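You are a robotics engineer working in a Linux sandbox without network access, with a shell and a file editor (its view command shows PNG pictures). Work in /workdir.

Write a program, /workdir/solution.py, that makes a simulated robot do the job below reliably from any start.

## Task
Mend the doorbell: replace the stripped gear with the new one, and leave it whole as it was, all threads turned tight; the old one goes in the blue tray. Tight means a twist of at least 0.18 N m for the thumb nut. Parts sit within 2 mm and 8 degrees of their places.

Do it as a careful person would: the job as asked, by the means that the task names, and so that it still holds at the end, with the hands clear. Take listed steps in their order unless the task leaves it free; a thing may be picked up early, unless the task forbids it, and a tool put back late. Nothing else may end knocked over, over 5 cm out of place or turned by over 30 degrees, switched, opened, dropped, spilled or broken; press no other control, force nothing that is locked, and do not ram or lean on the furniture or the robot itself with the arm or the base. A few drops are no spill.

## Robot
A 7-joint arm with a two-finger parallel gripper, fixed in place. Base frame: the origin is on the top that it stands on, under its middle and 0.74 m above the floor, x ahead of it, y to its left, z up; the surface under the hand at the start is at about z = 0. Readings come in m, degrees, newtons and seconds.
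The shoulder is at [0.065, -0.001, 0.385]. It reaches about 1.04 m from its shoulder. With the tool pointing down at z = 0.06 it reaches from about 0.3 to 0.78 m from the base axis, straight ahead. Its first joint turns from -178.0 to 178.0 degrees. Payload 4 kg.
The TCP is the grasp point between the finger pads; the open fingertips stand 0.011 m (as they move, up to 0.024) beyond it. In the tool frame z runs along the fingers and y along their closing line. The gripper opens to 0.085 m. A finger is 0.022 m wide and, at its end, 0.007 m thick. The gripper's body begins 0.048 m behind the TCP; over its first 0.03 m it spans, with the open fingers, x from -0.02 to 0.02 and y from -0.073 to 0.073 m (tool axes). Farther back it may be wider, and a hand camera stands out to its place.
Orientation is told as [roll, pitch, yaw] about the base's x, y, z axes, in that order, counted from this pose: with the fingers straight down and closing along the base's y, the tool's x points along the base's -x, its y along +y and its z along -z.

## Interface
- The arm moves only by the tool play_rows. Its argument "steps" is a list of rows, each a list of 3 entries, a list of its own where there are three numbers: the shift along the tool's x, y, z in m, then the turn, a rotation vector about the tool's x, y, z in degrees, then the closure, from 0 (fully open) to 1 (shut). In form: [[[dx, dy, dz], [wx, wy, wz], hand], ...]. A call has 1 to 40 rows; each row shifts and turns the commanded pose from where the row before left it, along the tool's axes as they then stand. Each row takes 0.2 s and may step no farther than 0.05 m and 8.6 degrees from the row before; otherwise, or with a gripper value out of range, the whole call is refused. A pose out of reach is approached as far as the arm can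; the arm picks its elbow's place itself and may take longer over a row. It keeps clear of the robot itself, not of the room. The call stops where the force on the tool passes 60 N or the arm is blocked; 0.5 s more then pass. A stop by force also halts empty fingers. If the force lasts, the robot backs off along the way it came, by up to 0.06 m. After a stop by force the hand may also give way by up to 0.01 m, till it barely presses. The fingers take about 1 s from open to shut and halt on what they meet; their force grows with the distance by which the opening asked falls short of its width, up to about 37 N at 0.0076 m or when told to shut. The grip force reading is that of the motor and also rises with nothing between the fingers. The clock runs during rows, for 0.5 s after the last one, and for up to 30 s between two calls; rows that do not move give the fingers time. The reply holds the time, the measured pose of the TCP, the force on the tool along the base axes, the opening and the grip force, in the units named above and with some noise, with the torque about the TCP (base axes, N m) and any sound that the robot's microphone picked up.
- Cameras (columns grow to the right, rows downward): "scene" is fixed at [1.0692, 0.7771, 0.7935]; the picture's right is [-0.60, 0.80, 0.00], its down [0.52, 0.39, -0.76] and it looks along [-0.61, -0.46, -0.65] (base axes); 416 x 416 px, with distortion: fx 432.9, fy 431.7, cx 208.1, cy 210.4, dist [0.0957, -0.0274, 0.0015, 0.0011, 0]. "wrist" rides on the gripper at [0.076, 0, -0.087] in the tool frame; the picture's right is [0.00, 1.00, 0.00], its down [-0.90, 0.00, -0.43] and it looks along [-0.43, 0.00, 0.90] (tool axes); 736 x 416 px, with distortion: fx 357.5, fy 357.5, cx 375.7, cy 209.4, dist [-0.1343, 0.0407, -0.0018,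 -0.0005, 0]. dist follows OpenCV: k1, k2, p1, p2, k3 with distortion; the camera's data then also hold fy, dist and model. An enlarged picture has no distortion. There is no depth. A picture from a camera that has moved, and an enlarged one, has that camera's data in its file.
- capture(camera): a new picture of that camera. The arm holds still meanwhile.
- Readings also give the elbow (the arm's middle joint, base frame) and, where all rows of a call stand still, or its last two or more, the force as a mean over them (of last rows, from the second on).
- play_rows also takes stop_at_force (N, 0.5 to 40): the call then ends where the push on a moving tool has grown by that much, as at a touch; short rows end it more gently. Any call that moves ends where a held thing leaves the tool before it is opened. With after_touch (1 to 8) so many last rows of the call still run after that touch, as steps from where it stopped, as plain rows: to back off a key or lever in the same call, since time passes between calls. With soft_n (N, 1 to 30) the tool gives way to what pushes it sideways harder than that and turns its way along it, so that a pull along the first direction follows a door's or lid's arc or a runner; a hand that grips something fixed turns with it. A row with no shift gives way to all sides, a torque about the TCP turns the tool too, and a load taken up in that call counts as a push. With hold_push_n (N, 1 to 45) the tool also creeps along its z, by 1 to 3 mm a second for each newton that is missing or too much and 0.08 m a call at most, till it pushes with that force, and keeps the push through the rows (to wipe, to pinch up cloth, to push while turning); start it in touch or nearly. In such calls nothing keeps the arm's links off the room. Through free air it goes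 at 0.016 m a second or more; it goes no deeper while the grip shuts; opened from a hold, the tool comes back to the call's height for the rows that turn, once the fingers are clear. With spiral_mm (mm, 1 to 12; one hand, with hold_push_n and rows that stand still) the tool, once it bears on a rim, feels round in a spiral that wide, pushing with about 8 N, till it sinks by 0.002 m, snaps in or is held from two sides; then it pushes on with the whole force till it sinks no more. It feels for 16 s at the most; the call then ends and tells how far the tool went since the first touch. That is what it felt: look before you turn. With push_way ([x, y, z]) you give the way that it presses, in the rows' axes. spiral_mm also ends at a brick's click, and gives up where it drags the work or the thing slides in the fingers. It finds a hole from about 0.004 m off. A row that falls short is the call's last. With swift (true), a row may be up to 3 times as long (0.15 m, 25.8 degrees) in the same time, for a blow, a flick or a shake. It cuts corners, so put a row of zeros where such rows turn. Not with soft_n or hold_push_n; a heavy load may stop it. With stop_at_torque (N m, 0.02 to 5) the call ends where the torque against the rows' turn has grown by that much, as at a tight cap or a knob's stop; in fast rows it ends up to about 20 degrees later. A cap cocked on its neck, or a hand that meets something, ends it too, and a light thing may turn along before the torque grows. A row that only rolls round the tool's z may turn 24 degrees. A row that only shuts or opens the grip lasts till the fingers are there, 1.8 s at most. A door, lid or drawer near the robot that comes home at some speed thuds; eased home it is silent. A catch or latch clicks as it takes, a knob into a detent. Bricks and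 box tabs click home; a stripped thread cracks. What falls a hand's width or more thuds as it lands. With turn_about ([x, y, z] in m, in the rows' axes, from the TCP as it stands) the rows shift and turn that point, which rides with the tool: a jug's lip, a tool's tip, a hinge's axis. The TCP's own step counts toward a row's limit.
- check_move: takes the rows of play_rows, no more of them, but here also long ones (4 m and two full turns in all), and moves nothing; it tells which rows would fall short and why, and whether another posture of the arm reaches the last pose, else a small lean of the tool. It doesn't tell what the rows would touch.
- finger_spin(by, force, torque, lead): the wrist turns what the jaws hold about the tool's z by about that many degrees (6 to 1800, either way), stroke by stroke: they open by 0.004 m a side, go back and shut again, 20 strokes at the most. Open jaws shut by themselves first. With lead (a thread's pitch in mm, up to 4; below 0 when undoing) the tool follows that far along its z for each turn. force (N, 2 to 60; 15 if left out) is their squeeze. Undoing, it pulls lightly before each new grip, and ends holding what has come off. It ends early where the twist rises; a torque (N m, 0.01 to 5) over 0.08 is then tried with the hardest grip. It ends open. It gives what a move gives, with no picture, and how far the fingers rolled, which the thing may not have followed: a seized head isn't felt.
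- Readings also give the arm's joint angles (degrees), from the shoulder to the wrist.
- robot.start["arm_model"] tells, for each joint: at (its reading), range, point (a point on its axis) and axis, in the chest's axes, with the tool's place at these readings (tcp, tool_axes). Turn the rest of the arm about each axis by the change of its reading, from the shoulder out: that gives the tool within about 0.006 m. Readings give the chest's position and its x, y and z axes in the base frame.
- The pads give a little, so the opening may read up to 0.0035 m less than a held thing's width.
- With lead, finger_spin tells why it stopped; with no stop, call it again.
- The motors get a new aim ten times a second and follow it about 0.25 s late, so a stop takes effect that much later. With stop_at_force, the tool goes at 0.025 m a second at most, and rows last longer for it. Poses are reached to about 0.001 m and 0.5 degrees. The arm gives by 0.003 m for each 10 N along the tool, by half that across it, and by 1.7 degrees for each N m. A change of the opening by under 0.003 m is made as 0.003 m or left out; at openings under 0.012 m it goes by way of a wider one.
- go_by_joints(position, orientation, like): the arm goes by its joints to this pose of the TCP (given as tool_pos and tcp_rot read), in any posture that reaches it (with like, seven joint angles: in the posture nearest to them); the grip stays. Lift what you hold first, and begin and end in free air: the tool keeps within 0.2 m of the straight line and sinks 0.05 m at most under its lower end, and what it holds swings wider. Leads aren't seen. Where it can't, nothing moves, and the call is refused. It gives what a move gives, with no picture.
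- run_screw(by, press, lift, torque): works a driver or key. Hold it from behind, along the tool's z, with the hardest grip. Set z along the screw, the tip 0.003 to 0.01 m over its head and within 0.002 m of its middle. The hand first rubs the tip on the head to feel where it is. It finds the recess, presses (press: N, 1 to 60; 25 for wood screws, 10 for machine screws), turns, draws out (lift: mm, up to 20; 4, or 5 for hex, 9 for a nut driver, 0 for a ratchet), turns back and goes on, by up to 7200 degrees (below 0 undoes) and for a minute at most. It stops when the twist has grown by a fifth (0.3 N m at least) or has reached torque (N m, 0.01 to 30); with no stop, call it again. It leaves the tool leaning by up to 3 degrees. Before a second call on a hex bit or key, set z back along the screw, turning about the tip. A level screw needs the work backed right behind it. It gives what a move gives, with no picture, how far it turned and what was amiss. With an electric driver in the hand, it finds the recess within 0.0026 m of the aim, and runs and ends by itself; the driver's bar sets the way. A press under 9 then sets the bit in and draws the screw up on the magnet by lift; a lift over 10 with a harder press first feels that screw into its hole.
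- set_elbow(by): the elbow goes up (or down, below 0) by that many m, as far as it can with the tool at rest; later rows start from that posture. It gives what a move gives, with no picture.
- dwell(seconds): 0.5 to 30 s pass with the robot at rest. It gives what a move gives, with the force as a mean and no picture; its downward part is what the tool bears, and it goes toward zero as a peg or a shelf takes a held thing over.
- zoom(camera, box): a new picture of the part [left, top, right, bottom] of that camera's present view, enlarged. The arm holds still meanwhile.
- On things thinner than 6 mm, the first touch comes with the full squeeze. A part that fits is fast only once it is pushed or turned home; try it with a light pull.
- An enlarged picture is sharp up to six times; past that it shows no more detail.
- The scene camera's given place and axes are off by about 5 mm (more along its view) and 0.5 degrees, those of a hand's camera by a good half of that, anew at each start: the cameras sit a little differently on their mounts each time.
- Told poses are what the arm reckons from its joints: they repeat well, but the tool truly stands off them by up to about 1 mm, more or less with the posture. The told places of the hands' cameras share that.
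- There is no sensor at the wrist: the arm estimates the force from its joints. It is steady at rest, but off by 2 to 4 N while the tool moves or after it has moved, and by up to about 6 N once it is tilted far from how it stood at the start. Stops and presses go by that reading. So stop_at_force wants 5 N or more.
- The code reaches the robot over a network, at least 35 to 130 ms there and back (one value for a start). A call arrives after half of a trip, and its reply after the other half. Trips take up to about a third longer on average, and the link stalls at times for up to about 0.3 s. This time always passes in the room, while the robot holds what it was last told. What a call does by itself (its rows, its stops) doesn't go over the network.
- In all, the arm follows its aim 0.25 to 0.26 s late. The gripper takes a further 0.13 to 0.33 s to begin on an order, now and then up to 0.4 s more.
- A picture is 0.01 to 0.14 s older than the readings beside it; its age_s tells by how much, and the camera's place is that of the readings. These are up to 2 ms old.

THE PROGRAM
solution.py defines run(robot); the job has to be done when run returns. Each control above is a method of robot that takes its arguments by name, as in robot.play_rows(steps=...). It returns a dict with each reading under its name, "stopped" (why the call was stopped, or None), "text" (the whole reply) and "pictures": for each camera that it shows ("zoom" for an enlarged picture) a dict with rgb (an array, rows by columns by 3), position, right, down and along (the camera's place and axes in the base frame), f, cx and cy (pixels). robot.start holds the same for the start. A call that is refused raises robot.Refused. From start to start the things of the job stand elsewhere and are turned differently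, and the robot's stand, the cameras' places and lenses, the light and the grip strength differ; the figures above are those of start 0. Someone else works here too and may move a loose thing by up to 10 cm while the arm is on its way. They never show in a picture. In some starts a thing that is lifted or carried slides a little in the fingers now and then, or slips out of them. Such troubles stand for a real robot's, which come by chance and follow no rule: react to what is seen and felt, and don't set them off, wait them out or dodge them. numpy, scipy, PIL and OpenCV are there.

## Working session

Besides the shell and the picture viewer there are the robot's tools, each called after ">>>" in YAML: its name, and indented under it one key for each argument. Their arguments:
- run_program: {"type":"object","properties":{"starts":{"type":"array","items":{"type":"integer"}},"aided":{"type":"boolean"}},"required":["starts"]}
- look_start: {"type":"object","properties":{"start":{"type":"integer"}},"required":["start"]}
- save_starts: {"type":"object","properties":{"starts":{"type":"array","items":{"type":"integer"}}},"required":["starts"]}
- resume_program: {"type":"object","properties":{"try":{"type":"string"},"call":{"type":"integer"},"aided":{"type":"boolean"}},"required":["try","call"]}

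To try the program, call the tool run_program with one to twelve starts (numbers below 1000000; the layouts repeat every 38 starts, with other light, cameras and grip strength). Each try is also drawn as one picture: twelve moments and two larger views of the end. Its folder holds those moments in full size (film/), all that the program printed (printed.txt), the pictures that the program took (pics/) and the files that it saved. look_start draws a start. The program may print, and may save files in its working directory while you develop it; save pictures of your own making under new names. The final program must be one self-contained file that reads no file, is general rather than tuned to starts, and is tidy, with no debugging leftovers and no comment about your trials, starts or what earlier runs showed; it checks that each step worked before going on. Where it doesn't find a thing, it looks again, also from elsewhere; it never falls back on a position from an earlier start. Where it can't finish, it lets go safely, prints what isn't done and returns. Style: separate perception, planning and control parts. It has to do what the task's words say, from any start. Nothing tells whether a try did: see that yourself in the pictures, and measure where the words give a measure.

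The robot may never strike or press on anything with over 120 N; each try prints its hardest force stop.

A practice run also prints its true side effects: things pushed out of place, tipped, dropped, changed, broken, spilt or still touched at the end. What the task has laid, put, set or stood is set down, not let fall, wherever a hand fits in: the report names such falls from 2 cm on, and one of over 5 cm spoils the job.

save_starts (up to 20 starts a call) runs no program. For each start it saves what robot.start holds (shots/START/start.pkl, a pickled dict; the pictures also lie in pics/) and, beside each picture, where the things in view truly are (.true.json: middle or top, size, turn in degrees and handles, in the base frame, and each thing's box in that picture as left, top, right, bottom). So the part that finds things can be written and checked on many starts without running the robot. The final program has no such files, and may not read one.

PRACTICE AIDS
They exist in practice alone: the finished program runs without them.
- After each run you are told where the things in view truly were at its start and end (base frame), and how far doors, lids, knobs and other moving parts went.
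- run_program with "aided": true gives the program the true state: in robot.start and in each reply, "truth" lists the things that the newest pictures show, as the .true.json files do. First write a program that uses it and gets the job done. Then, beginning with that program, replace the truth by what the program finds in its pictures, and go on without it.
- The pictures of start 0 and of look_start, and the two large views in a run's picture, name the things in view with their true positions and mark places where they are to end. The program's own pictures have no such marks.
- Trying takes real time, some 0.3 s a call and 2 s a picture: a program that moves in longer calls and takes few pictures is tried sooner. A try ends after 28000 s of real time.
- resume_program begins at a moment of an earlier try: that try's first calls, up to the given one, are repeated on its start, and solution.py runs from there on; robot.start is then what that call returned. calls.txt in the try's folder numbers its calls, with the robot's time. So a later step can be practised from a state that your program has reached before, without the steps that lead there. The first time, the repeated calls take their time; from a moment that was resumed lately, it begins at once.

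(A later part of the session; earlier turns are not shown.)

View /workdir/dev/a.png

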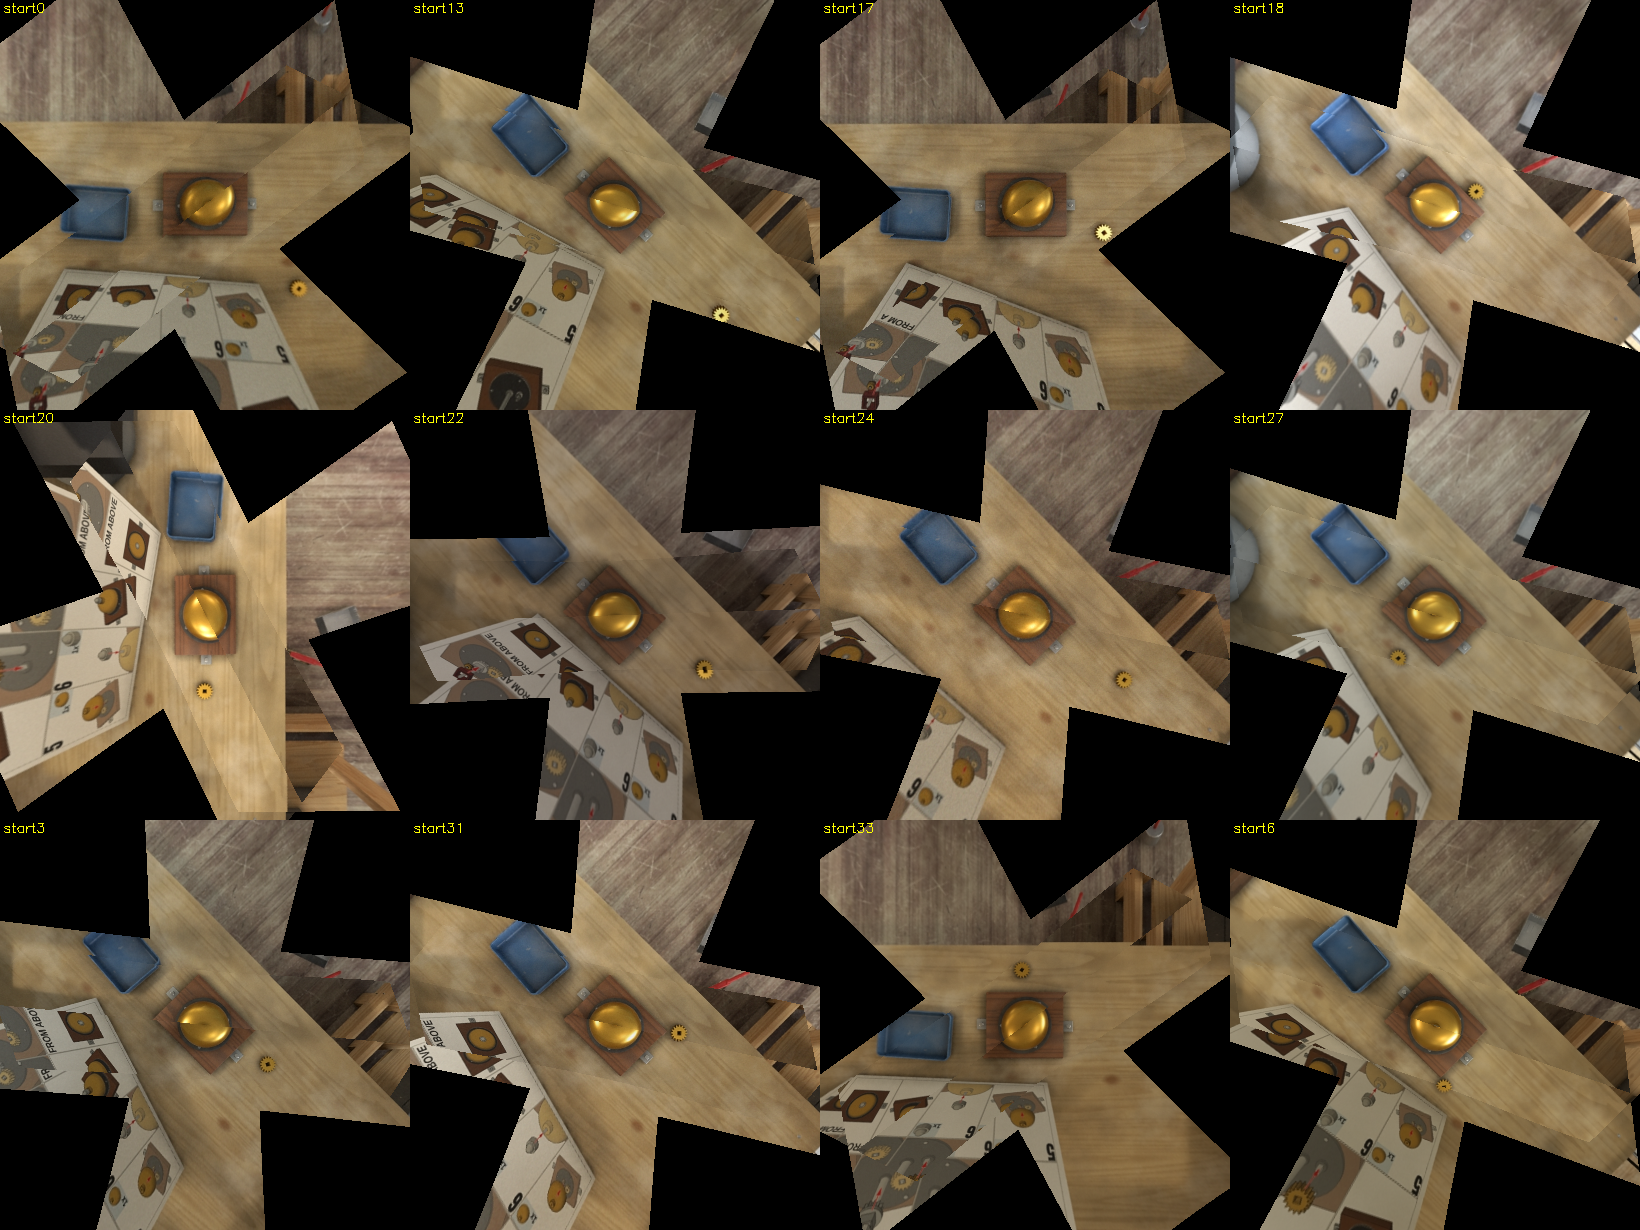

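View /workdir/dev/b.png

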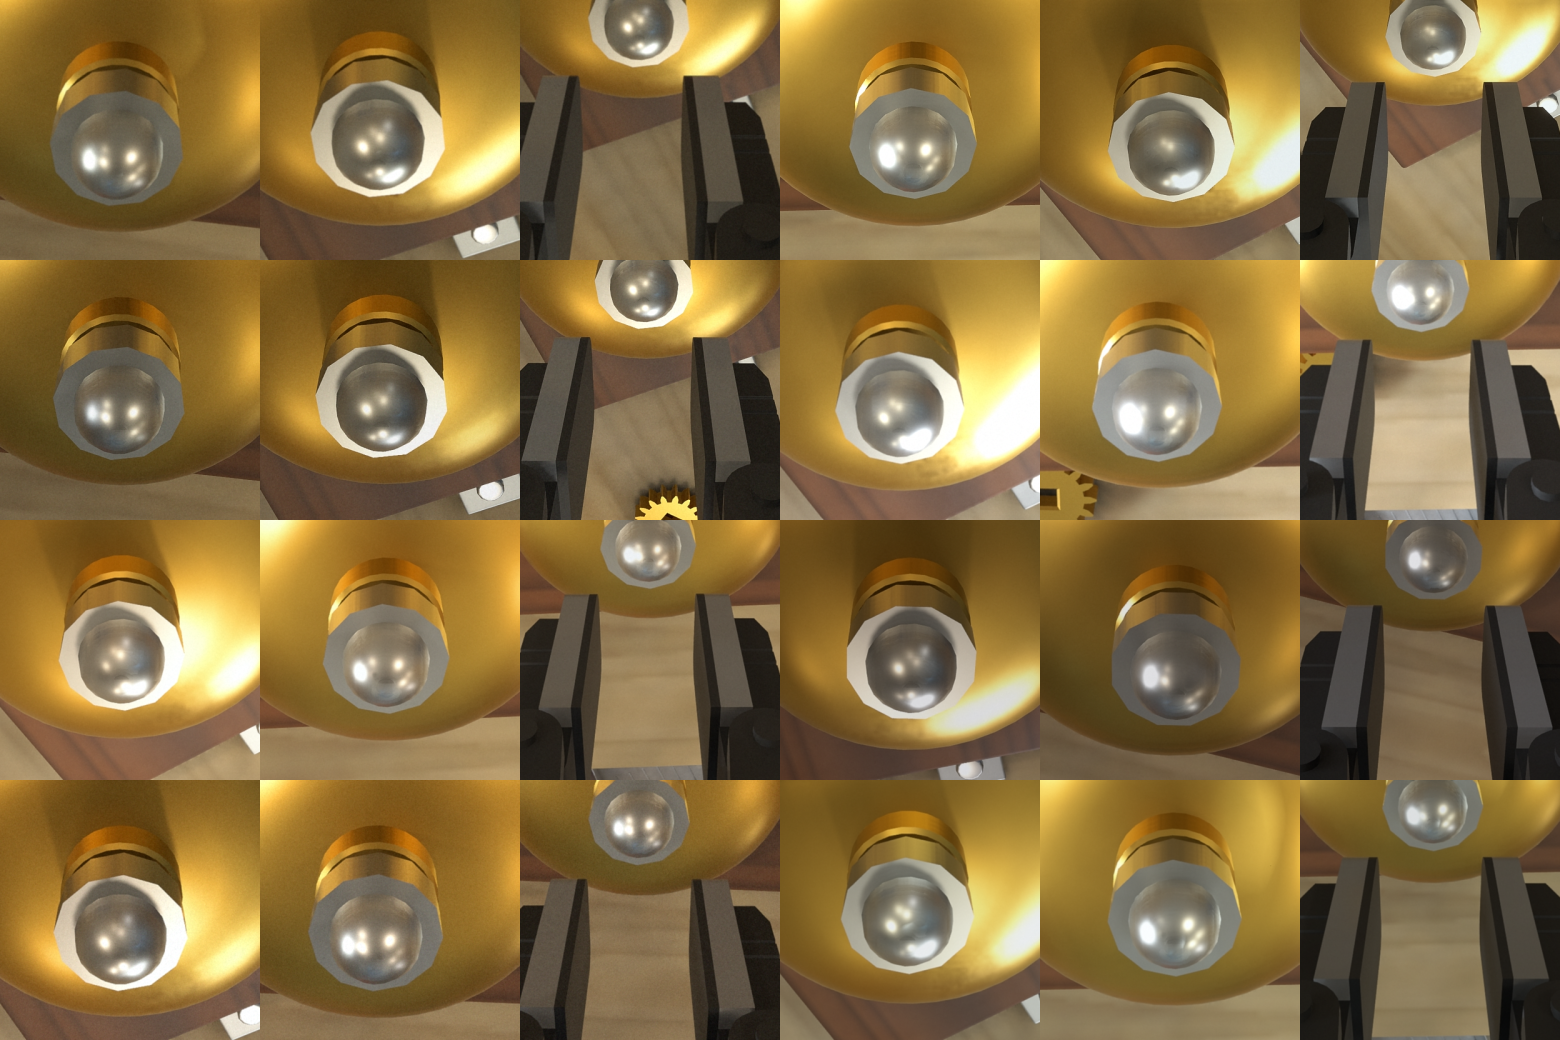

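```bash
cd /workdir; ls; ls dev runs; cat dev/lib.py
```

```text
dev
pics
runs
shots
solution.py
start0
dev:
a.png
b.png
e1.py
lib.py
m0.png
m1.png
m2.png
m3.png
mont.py
montage.py
pk.py
t_over.py

runs:
002_start1
004_start10
005_start10
006_start10
007_start10
008_start10
009_start10
010_start10
011_start10
012_start10
013_start0
013_start13
013_start17
013_start18
013_start20
013_start22
013_start24
013_start27
013_start3
013_start31
013_start33
013_start6
import numpy as np, cv2, math, pickle
from scipy.spatial.transform import Rotation as Rot
KN=['stopped','text','time','tool_pos','tcp_rot','ft_force','ft_torque','gripper_width','grasp_force','joint angles','elbow','chest position','chest axes','pictures','truth','mean force',"joints allow a turn about the tool's z of"]
R0=np.diag([-1.,1,-1])
def R_of(rpy): return Rot.from_euler('xyz',rpy,degrees=True).as_matrix()@R0
def down(yaw,tilt=0): return Rot.from_euler('z',yaw,degrees=True).as_matrix()@Rot.from_euler('y',-tilt,degrees=True).as_matrix()@R0
def clos(w): return float(np.clip(1-w/0.085,0,1))
class Arm:
    def __init__(s,robot,hand=0.):
        s.r=robot; s.last=robot.start; s.hand=hand; s.sync()
    def sync(s):
        s.p=np.array(s.last['tool_pos']); s.R=R_of(s.last['tcp_rot'])
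    def log(s,tag,r):
        s.last=r
        print(tag,'t',r['time'],'p',r['tool_pos'],'rot',r['tcp_rot'],'F',r['ft_force'],'T',r['ft_torque'],'w',r['gripper_width'],'g',r['grasp_force'],'STOP' if r['stopped'] else '',(r['stopped'] or '')[:70], {k:r[k] for k in r if k not in KN and not k.startswith('stopped')})
        return r
    def rows(s,p,R,step=0.04,turn=8.,hand=None):
        if hand is not None: s.hand=hand
        p=np.array(p,float)
        rv=Rot.from_matrix(s.R.T@R).as_rotvec()
        n=max(1,int(math.ceil(max(np.linalg.norm(p-s.p)/step,np.degrees(np.linalg.norm(rv))/turn))))
        d=(p-s.p)/n; dR=Rot.from_rotvec(rv/n).as_matrix(); out=[]; Rc=s.R.copy()
        for i in range(n):
            out.append([(Rc.T@d).tolist(),np.degrees(rv/n).tolist(),s.hand]); Rc=Rc@dR
        s.p=p; s.R=R.copy()
        return out
    def move(s,p,R=None,step=0.04,turn=8.,hand=None,tag='move',still=0,**kw):
        R=s.R if R is None else R
        rows=s.rows(p,R,step,turn,hand)+[[[0,0,0],[0,0,0],s.hand]]*still
        for i in range(0,len(rows),40):
            r=s.r.play_rows(steps=rows[i:i+40],**kw); s.log(tag+str(np.round(p,4)),r)
            if r['stopped']: s.sync(); break
        return r
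    def grip(s,hand,n=2):
        s.hand=hand
        return s.log('grip',s.r.play_rows(steps=[[[0,0,0],[0,0,0],hand]]*n))
def proj(pic,P):
    v=np.asarray(P,float)-pic['position']; z=v@pic['along']
    x=v@pic['right']/z; y=v@pic['down']/z
    if 'dist' in pic:
        k1,k2,p1,p2,k3=pic['dist']; r2=x*x+y*y; g=1+k1*r2+k2*r2*r2+k3*r2**3
        x,y=x*g+2*p1*x*y+p2*(r2+2*x*x),y*g+p1*(r2+2*y*y)+2*p2*x*y
    return np.stack([pic['cx']+pic['f']*x,pic['cy']+pic.get('fy',pic['f'])*y],-1)
def truth(r,name):
    for t in r.get('truth',[]):
        if t['name']==name: return t
def zoom_at(robot,cam,pic,P,half):
    u,v=proj(pic,P); H,W=pic['rgb'].shape[:2]
    hw=half*W/H
    return robot.zoom(camera=cam,box=[max(0,u-hw),max(0,v-half),min(W,u+hw),min(H,v+half)])
def tr(r,*names):
    for t in r.get('truth',[]):
        if (t['name'] in names) or (not names and t['name'] not in('scrap','leaflet','blue tray','maple block','walnut strip')): print('   TRUE',t['name'],t['centre'],t['yaw'],t['tilt'],t['foot_top_z'])
def az(p): return math.degrees(math.atan2(p[1],p[0]-0.06))
class Arm2(Arm):
    def __init__(s,robot,hand=0.):
        super().__init__(robot,hand); s.syncyaw()
    def syncyaw(s):
        y=s.last['tcp_rot'][2]; want=s.last['joint angles'][6]-180+az(s.p)
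        s.yaw=y+360*round((want-y)/360)
    def yaw_for(s,p,phi): return phi-180+az(p)
    def go(s,p,yaw=None,hand=None,step=0.045,still=0,tag='go',**kw):
        p=np.array(p,float); yaw=s.yaw if yaw is None else yaw
        if hand is not None: s.hand=hand
        rows=[]; n=max(1,int(math.ceil(np.linalg.norm(p-s.p)/step)))
        extra=abs(yaw-s.yaw)-8*n
        pure=np.linalg.norm(p-s.p)<1e-6
        if pure: extra=abs(yaw-s.yaw)
        if extra>0:
            s.R=s.R; k=int(math.ceil(extra/23)); d=np.sign(yaw-s.yaw)*extra/k
            for i in range(k): rows.append([[0,0,0],[0,0,-float(d)],s.hand]); s.R=s.R@Rot.from_euler('z',-d,degrees=True).as_matrix()
            s.yaw+=d*k
        if not pure or not rows:
            p0=s.p.copy(); y0=s.yaw
            for i in range(1,n+1): rows+=s.rows(p0+(p-p0)*i/n,down(y0+(yaw-y0)*i/n),0.05,8.5)
        s.yaw=yaw
        rows+=[[[0,0,0],[0,0,0],s.hand]]*still
        for i in range(0,len(rows),40):
            r=s.r.play_rows(steps=rows[i:i+40],**kw); s.log(tag+str(np.round(p,4))+' %.1f'%yaw,r)
            if r['stopped']: s.p[2]=r['tool_pos'][2]; break
        return r
    def look(s,P,half):
        r=s.r.capture(camera='wrist'); z=zoom_at(s.r,'wrist',r['pictures']['wrist'],P,half); return z

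def settle(a,n=4,tol=0.00025):
    t=a.p.copy()
    for i in range(n):
        e=t-np.array(a.last['tool_pos'])
        if np.abs(e).max()<tol: break
        a.p=t-e; a.go(t,tag='  settle')
def shot(a,P,half,name):
    r=a.r.capture(camera='wrist') if not hasattr(a,'cam') else None
    if r: 
        a.cam=r['pictures']['wrist']; p=np.array(a.last['tool_pos']); R=R_of(a.last['tcp_rot'])
        a.camt={k:(R.T@(a.cam[k]-(p if k=='position' else 0))) for k in('position','right','down','along')}
    p=np.array(a.last['tool_pos']); R=R_of(a.last['tcp_rot'])
    c=dict(a.cam); c.update({k:R@v+(p if k=='position' else 0) for k,v in a.camt.items()})
    z=zoom_at(a.r,'wrist',c,P,half)
    pickle.dump(dict(pic=z['pictures']['zoom'],last={k:v for k,v in a.last.items() if k!='pictures'},truth=z.get('truth')),open(name+'.pkl','wb'))
    return z
```

```bash
cd /workdir; cat dev/e1.py; cat dev/pk.py; cat dev/mont.py; cat dev/t_over.py; ls runs/010_start10; cat shots/0/pics/000_scene.true.json; cat shots/0/pics/000_wrist.json
```

```text
def run(robot):
    a=Arm2(robot); sc=robot.start['pictures']['scene']
    g=truth(robot.start,'brass gong'); n=np.array(g['centre']); by=g['yaw']
    a.go([a.p[0],a.p[1],0.33])
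    d=n[:2]-[0.06,0]; c=np.array([0.06,0])+d*min(1,0.6/np.linalg.norm(d))
    out={}
    sg=1 if a.last['joint angles'][6]>0 else -1
    for phi in (90*sg,-90*sg):
        a.go([c[0],c[1],0.33],a.yaw_for(c,phi)); r=robot.capture(camera='wrist'); out['over%d'%phi]=(r['pictures']['wrist'],a.last['tool_pos'],a.last['tcp_rot'],r['truth'])
    pickle.dump(out,open('over.pkl','wb'))
    a.go([n[0],n[1],0.2])
    for k,phi in enumerate((-120*sg,0,120*sg)):
        a.go([n[0],n[1],0.14],a.yaw_for(n,phi),hand=clos(0.06)); shot(a,[n[0],n[1],0.09],60,'nut%d'%k)
    a.go([n[0],n[1],0.16],hand=clos(0.02)); a.grip(clos(0.02),1); shot(a,a.p+a.R@[0.011,0,0.005],70,'fingers')
    a.grip(1.,1)
import sys,pickle,cv2,numpy as np
out,cols,scale,d=sys.argv[1],int(sys.argv[2]),float(sys.argv[3]),sys.argv[4]
o=[]
for n in sys.argv[5:]:
    i=pickle.load(open(f'{d}/{n}.pkl','rb'))['pic']['rgb'][:,:,::-1]
    c=np.zeros((416,736,3),np.uint8);c[:i.shape[0],:i.shape[1]]=i
    c=cv2.resize(c,None,fx=scale,fy=scale,interpolation=cv2.INTER_AREA)
    cv2.putText(c,n,(3,12),0,0.45,(0,255,255),1);o.append(c)
while len(o)%cols:o.append(np.zeros_like(o[0]))
cv2.imwrite(out,np.vstack([np.hstack(o[k:k+cols]) for k in range(0,len(o),cols)]))
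import sys,cv2,numpy as np
out,cols,scale=sys.argv[1],int(sys.argv[2]),float(sys.argv[3])
ims=[cv2.imread(f) for f in sys.argv[4:]]
ims=[cv2.resize(i,None,fx=scale,fy=scale,interpolation=cv2.INTER_CUBIC if scale>1 else cv2.INTER_AREA) for i in ims]
h=max(i.shape[0] for i in ims);w=max(i.shape[1] for i in ims)
o=[]
for i,f in zip(ims,sys.argv[4:]):
    c=np.zeros((h,w,3),np.uint8);c[:i.shape[0],:i.shape[1]]=i
    cv2.putText(c,'/'.join(f.split('/')[-3::2]),(3,12),0,0.4,(0,255,255),1);o.append(c)
while len(o)%cols:o.append(np.zeros((h,w,3),np.uint8))
cv2.imwrite(out,np.vstack([np.hstack(o[k:k+cols]) for k in range(0,len(o),cols)]))
import sys,glob; sys.path.insert(0,'dev')
from lib import *
o=[]
for d in sorted(glob.glob('runs/013_*')):
    ov=pickle.load(open(d+'/over.pkl','rb'))
    g=[t for v in ov.values() for t in v[3] if t['name']=='brass gong'][0]; c=np.array(g['centre'][:2])
    ax=np.arange(-0.45,0.45,0.0022); X,Y=np.meshgrid(c[0]+ax,c[1]-ax); P=np.stack([X,Y,0*X],-1)
    out=np.zeros(X.shape+(3,),np.uint8); best=np.full(X.shape,9.)
    for k,(pic,p,rot,_) in ov.items():
        uv=proj(pic,P).astype(np.float32); z=(P-pic['position'])@pic['along']
        ok=(uv[...,0]>0)&(uv[...,0]<735)&(uv[...,1]>0)&(uv[...,1]<415)&(z>0.1)
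        ok&=~((uv[...,1]>245)&(np.abs(uv[...,0]-372)>105))
        im=cv2.remap(pic['rgb'],uv[...,0],uv[...,1],cv2.INTER_LINEAR); dist=np.linalg.norm(P[...,:2]-pic['position'][:2],axis=-1)
        dist=uv[...,1]/416.
        m=ok&(dist<best); out[m]=im[m]; best[m]=dist[m]
    out=out[:,:,::-1].copy(); cv2.putText(out,d[9:],(3,12),0,0.45,(0,255,255),1); o.append(out)
cv2.imwrite('dev/a.png',np.vstack([np.hstack(o[k:k+4]) for k in range(0,12,4)]))
calls.txt
film
film.png
finger_20_-1.pkl
finger_20_1.pkl
finger_36_-1.pkl
finger_36_1.pkl
finger_60_-1.pkl
finger_60_1.pkl
finger_85_-1.pkl
finger_85_1.pkl
new_gear.pkl
old_gear.pkl
old_hand.pkl
pics
pinion_hand.pkl
post-135.pkl
post-225.pkl
post-315.pkl
post-45.pkl
post_a.pkl
post_pinion.pkl
post_striker.pkl
printed.txt
red striker_table.pkl
solution.py
spindle.pkl
steel pinion_table.pkl
striker_grip.pkl
striker_hand.pkl
stripped gear_table.pkl
{"time_s": 0.0, "things": [{"name": "new gear", "centre": [0.798, 0.232, 0.004], "size": [0.036, 0.036, 0.008], "yaw": -127.0, "tilt": 0, "foot_top_z": [0.0, 0.008], "box": [71, 320, 90, 336]}, {"name": "brass gong", "centre": [0.59, 0.41, 0.059], "size": [0.106, 0.106, 0.046], "yaw": -180.0, "tilt": 0, "foot_top_z": [0.036, 0.082], "box": [183, 271, 232, 315]}, {"name": "thumb nut", "centre": [0.59, 0.41, 0.094], "size": [0.026, 0.026, 0.024], "yaw": -180.0, "tilt": 0, "foot_top_z": [0.082, 0.107], "box": [201, 272, 214, 284]}, {"name": "scrap", "top": [0.36, 0.39, 0.004], "size": [0.134, 0.094], "yaw": 176.0}, {"name": "maple block", "centre": [0.056, 0.465, 0.01], "size": [0.076, 0.038, 0.019], "yaw": -90.0, "tilt": 0, "foot_top_z": [0.0, 0.019], "box": [318, 183, 348, 204]}, {"name": "maple block", "centre": [-0.016, 0.465, 0.01], "size": [0.076, 0.038, 0.019], "yaw": -89.0, "tilt": 0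, "foot_top_z": [0.0, 0.019], "box": [328, 172, 358, 191]}, {"name": "walnut strip", "centre": [0.064, 0.31, 0.01], "size": [0.133, 0.019, 0.019], "yaw": -89.0, "tilt": 0, "foot_top_z": [0.0, 0.019], "box": [264, 165, 306, 187]}, {"name": "walnut strip", "centre": [0.011, 0.31, 0.01], "size": [0.133, 0.019, 0.019], "yaw": -89.0, "tilt": 0, "foot_top_z": [0.0, 0.019], "box": [272, 157, 314, 179]}, {"name": "maple block", "centre": [-0.088, 0.465, 0.01], "size": [0.076, 0.038, 0.019], "yaw": -90.0, "tilt": 0, "foot_top_z": [0.0, 0.019], "box": [338, 161, 368, 180]}, {"name": "walnut strip", "centre": [-0.042, 0.31, 0.01], "size": [0.133, 0.019, 0.019], "yaw": -89.0, "tilt": 0, "foot_top_z": [0.0, 0.019], "box": [280, 151, 321, 171]}, {"name": "walnut strip", "centre": [-0.095, 0.31, 0.01], "size": [0.133, 0.019, 0.019], "yaw": -88.0, "tilt": 0, "foot_top_z": [0.0, 0.019], "box": [289, 144, 329, 163]}, {"name": "blue tray", "centre": [0.36, 0.39, 0.013], "size": [0.14, 0.1, 0.025], "yaw": 176.0, "tilt": 0, "foot_top_z": [0.0, 0.025], "box": [224, 216, 285, 266]}, {"name": "maple block", "centre": [-0.16, 0.465, 0.01], "size": [0.076, 0.038, 0.019], "yaw": -89.0, "tilt": 0, "foot_top_z": [0.0, 0.019], "box": [347, 151, 377, 168]}]}{"position": [0.0322, 0.4457, 0.449], "right": [-0.001, 1.0, -0.0003], "down": [0.9031, 0.0011, 0.4294], "along": [0.4294, 0.0002, -0.9031], "f": 357.5, "cx": 375.7, "cy": 209.4, "fy": 357.5, "dist": [-0.1343, 0.0407, -0.0018, -0.0005, 0], "model": "radial", "age_s": 0.049}
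```

```bash
cd /workdir; python dev/pk.py dev/a.png 3 0.7 runs/010_start10 post_striker striker_grip striker_hand "red striker_table" post_pinion pinion_hand "steel pinion_table" old_gear old_hand "stripped gear_table" spindle new_gear
```

```text
(no output)
```

View /workdir/dev/a.png

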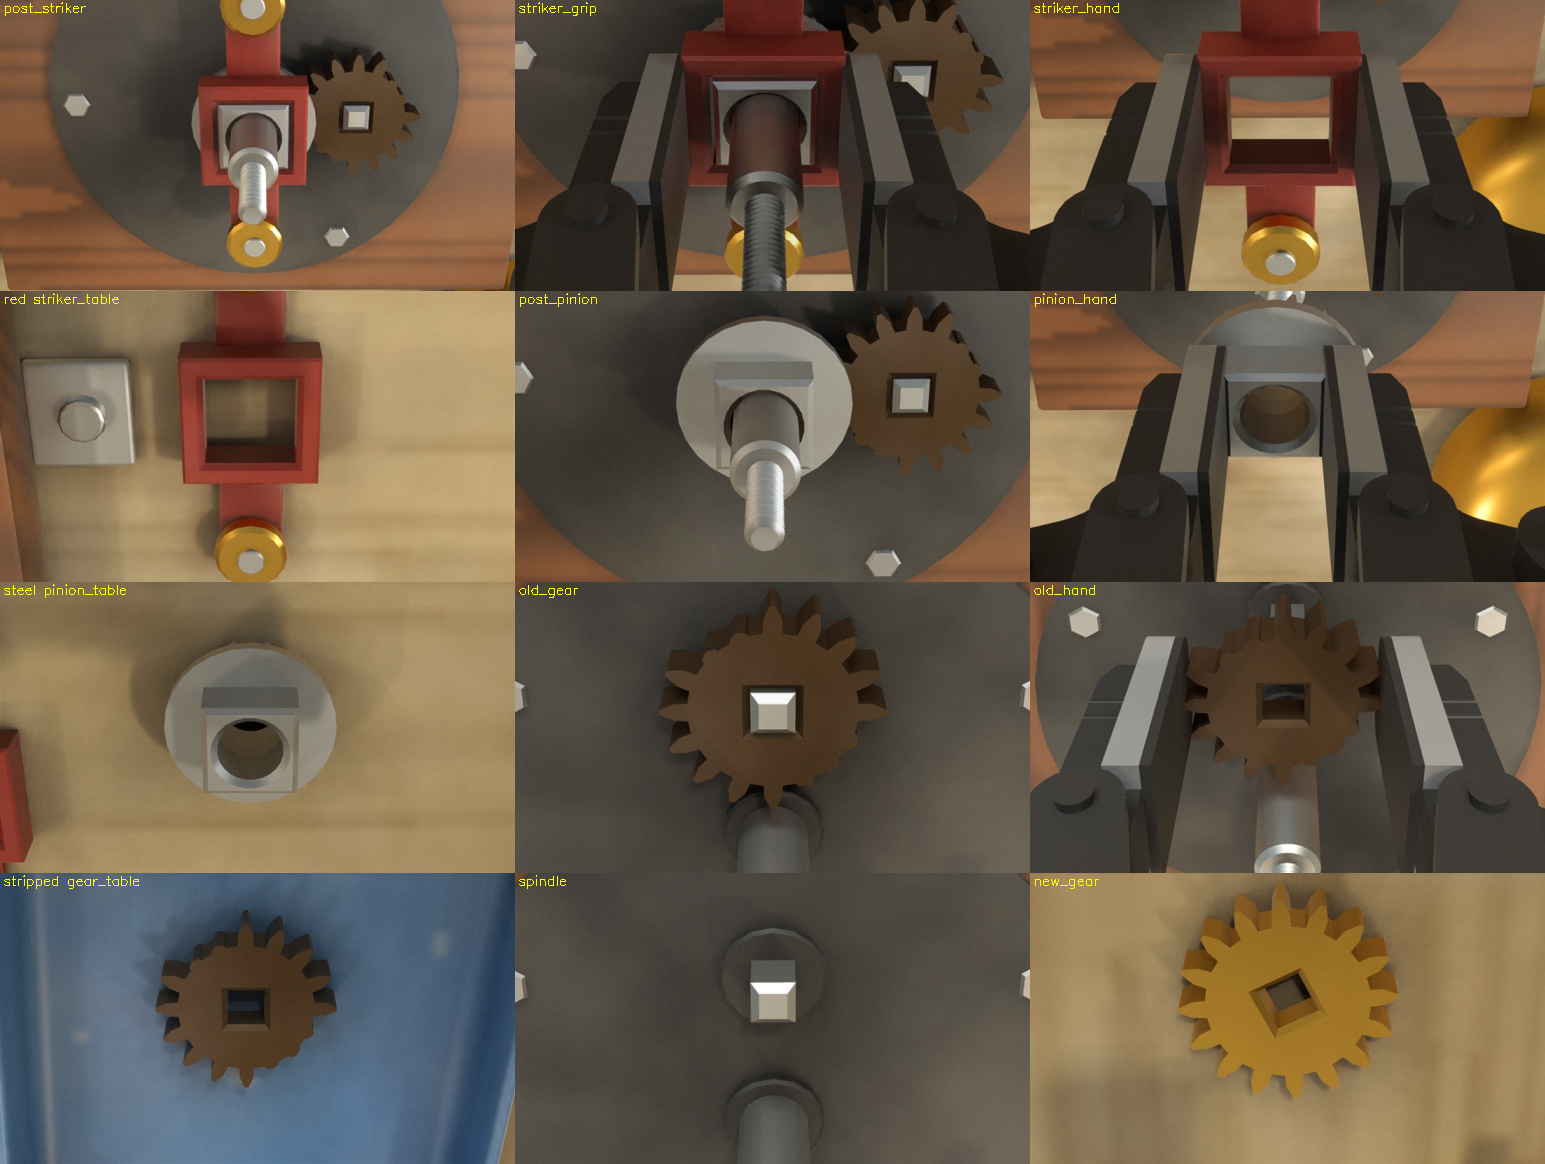

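```bash
cd /workdir; python dev/t_over.py; python - <<'E'
import json,glob,numpy as np,pickle
for s in range(38):
    T={}
    for c in ('scene','wrist'):
        for t in json.load(open(f'shots/{s}/pics/000_{c}.true.json'))['things']: T[t['name']]=t
    st=pickle.load(open(f'shots/{s}/start.pkl','rb'))
    g=T.get('brass gong'); n=T.get('new gear'); l=T.get('leaflet')
    print(s,st['tool_pos'],round(st['joint angles'][6]),'gong',g and (g['centre'][:2],g['yaw'],g['foot_top_z'][0]),'gear',n and (n['centre'][:2],n['foot_top_z'][0]),'leaf',l and (l['centre'],l['size'],l['yaw'],l['tilt']))
E
```

```text
0 [0.1095, 0.4462, 0.3618] 95 gong ([0.59, 0.41], -180.0, 0.036) gear ([0.798, 0.232], 0.0) leaf None
1 [0.1913, 0.4178, 0.3683] 106 gong ([0.49, 0.41], -180.0, 0.036) gear ([0.647, 0.29], 0.0) leaf None
2 [0.2406, 0.4016, 0.3358] 112 gong ([0.59, 0.41], -180.0, 0.036) gear ([0.696, 0.333], 0.0) leaf None
3 [0.4205, 0.2925, 0.3018] 135 gong ([0.636, -0.057], 135.0, 0.036) gear ([0.772, -0.144], 0.0) leaf None
4 [0.5334, -0.1041, 0.3449] -144 gong ([0.636, -0.057], 135.0, 0.036) gear ([0.839, -0.266], 0.0) leaf ([0.391, -0.207, 0.133], [0.42, 0.193, 0.265], 151.0, 0)
5 [0.517, -0.088, 0.2934] -142 gong ([0.636, -0.198], 135.0, 0.036) gear ([0.761, -0.244], 0.0) leaf ([0.453, -0.45, 0.133], [0.42, 0.193, 0.265], 121.0, 0)
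6 [0.3, -0.3486, 0.3837] -123 gong ([0.636, -0.198], 135.0, 0.036) gear ([0.655, -0.329], 0.0) leaf ([0.436, -0.349, 0.133], [0.42, 0.193, 0.265], 143.0, 0)
7 [0.4588, -0.2773, 0.3603] -137 gong ([0.566, -0.127], 135.0, 0.036) gear ([0.769, -0.18], 0.0) leaf ([0.263, -0.232, 0.133], [0.42, 0.193, 0.265], 116.0, 0)
8 [0.5039, -0.204, 0.3561] -141 gong ([0.566, -0.127], 135.0, 0.036) gear ([0.568, -0.271], 0.0) leaf ([0.359, -0.367, 0.133], [0.42, 0.193, 0.265], 118.0, 0)
9 [0.517, -0.1697, 0.3777] -143 gong ([0.53, -0.021], 135.0, 0.036) gear ([0.546, -0.175], 0.0) leaf ([0.336, -0.222, 0.133], [0.42, 0.193, 0.265], 143.0, 0)
10 [0.5284, -0.1264, 0.2853] -140 gong ([0.566, -0.127], 135.0, 0.036) gear ([0.687, -0.348], 0.0) leaf ([0.292, -0.223, 0.133], [0.42, 0.193, 0.265], 118.0, 0)
11 [0.1509, 0.4342, 0.3073] 99 gong ([0.49, 0.41], -180.0, 0.036) gear ([0.629, 0.358], 0.0) leaf None
12 [0.5167, -0.1677, 0.2839] -139 gong ([0.601, -0.163], 135.0, 0.036) gear ([0.741, -0.309], 0.0) leaf ([0.392, -0.272, 0.133], [0.42, 0.193, 0.265], 136.0, 0)
13 [0.4496, 0.0963, 0.3916] 133 gong ([0.601, -0.163], 135.0, 0.036) gear ([0.833, -0.397], 0.0) leaf None
14 [0.394, -0.2438, 0.2965] -135 gong ([0.53, -0.021], 135.0, 0.036) gear ([0.729, -0.137], 0.0) leaf ([0.384, -0.169, 0.133], [0.42, 0.193, 0.265], 137.0, 0)
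15 [0.1725, 0.3906, 0.3307] 105 gong ([0.49, 0.41], -180.0, 0.036) gear ([0.769, 0.445], 0.0) leaf ([0.345, 0.077, 0.133], [0.42, 0.193, 0.265], 174.0, 0)
16 [0.5348, 0.0686, 0.3113] 141 gong ([0.566, -0.127], 135.0, 0.036) gear ([0.628, -0.27], 0.0) leaf None
17 [0.434, 0.3269, 0.2962] 134 gong ([0.59, 0.41], -180.0, 0.036) gear ([0.761, 0.352], 0.0) leaf ([0.496, 0.121, 0.133], [0.42, 0.193, 0.265], 159.0, 0)
18 [0.5096, -0.0649, 0.2835] -145 gong ([0.495, -0.127], 135.0, 0.036) gear ([0.588, -0.095], 0.0) leaf ([0.354, -0.361, 0.133], [0.42, 0.193, 0.265], 127.0, 0)
19 [0.4671, -0.2966, 0.2894] -136 gong ([0.636, -0.127], 135.0, 0.036) gear ([0.768, -0.128], 0.0) leaf ([0.435, -0.284, 0.133], [0.42, 0.193, 0.265], 135.0, 0)
20 [0.5017, -0.208, 0.3721] -140 gong ([0.26, -0.39], 90.0, 0.036) gear ([0.256, -0.555], 0.0) leaf None
21 [0.5422, -0.0388, 0.2913] -148 gong ([0.495, 0.085], 135.0, 0.036) gear ([0.78, -0.009], 0.0) leaf ([0.354, -0.06, 0.133], [0.42, 0.193, 0.265], 138.0, 0)
22 [0.5529, -0.0576, 0.2827] -147 gong ([0.566, 0.014], 135.0, 0.036) gear ([0.761, -0.103], 0.0) leaf ([0.493, -0.193, 0.133], [0.42, 0.193, 0.265], 138.0, 0)
23 [0.4585, -0.0337, 0.3811] -153 gong ([0.636, -0.127], 135.0, 0.036) gear ([0.786, -0.151], 0.0) leaf ([0.489, -0.291, 0.133], [0.42, 0.193, 0.265], 134.0, 0)
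24 [0.3332, -0.276, 0.3567] -132 gong ([0.636, -0.127], 135.0, 0.036) gear ([0.851, -0.267], 0.0) leaf ([0.376, -0.343, 0.133], [0.42, 0.193, 0.265], 138.0, 0)
25 [0.5379, -0.0782, 0.3355] -148 gong ([0.59, 0.41], -180.0, 0.036) gear ([0.72, 0.196], 0.0) leaf ([0.44, 0.059, 0.133], [0.42, 0.193, 0.265], 166.0, 0)
26 [0.5141, -0.1768, 0.3466] -141 gong ([0.601, -0.163], 135.0, 0.036) gear ([0.736, -0.221], 0.0) leaf ([0.364, -0.389, 0.133], [0.42, 0.193, 0.265], 133.0, 0)
27 [0.2549, -0.3819, 0.369] -116 gong ([0.495, -0.127], 135.0, 0.036) gear ([0.42, -0.218], 0.0) leaf ([0.295, -0.383, 0.133], [0.42, 0.193, 0.265], 122.0, 0)
28 [0.467, 0.1722, 0.3798] 140 gong ([0.495, -0.127], 135.0, 0.036) gear ([0.546, -0.388], 0.0) leaf None
29 [0.4825, 0.2499, 0.3823] 139 gong ([0.566, -0.057], 135.0, 0.036) gear ([0.701, -0.084], 0.0) leaf None
30 [0.3894, -0.277, 0.3016] -135 gong ([0.495, -0.127], 135.0, 0.036) gear ([0.609, -0.224], 0.0) leaf ([0.285, -0.317, 0.133], [0.42, 0.193, 0.265], 126.0, 0)
31 [0.3956, 0.1412, 0.3017] 137 gong ([0.636, -0.127], 135.0, 0.036) gear ([0.774, -0.144], 0.0) leaf None
32 [0.4742, 0.1131, 0.3772] 146 gong ([0.495, -0.127], 135.0, 0.036) gear ([0.682, -0.255], 0.0) leaf None
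33 [0.5418, 0.0409, 0.3049] 146 gong ([0.54, 0.36], -180.0, 0.036) gear ([0.531, 0.478], 0.0) leaf ([0.373, 0.145, 0.133], [0.42, 0.193, 0.265], 178.0, 0)
34 [0.5423, -0.033, 0.3327] -155 gong ([0.53, -0.092], 135.0, 0.036) gear ([0.688, -0.074], 0.0) leaf ([0.267, -0.285, 0.133], [0.42, 0.193, 0.265], 128.0, 0)
35 [0.287, 0.4595, 0.3132] 113 gong ([0.49, 0.41], -180.0, 0.036) gear ([0.5, 0.506], 0.0) leaf ([0.432, 0.13, 0.133], [0.42, 0.193, 0.265], -172.0, 0)
36 [0.4682, -0.2754, 0.3503] -137 gong ([0.566, -0.127], 135.0, 0.036) gear ([0.701, -0.153], 0.0) leaf ([0.358, -0.281, 0.133], [0.42, 0.193, 0.265], 151.0, 0)
37 [0.2846, -0.4629, 0.3003] -114 gong ([0.636, -0.127], 135.0, 0.036) gear ([0.776, -0.333], 0.0) leaf ([0.401, -0.369, 0.133], [0.42, 0.193, 0.265], 151.0, 0)
```

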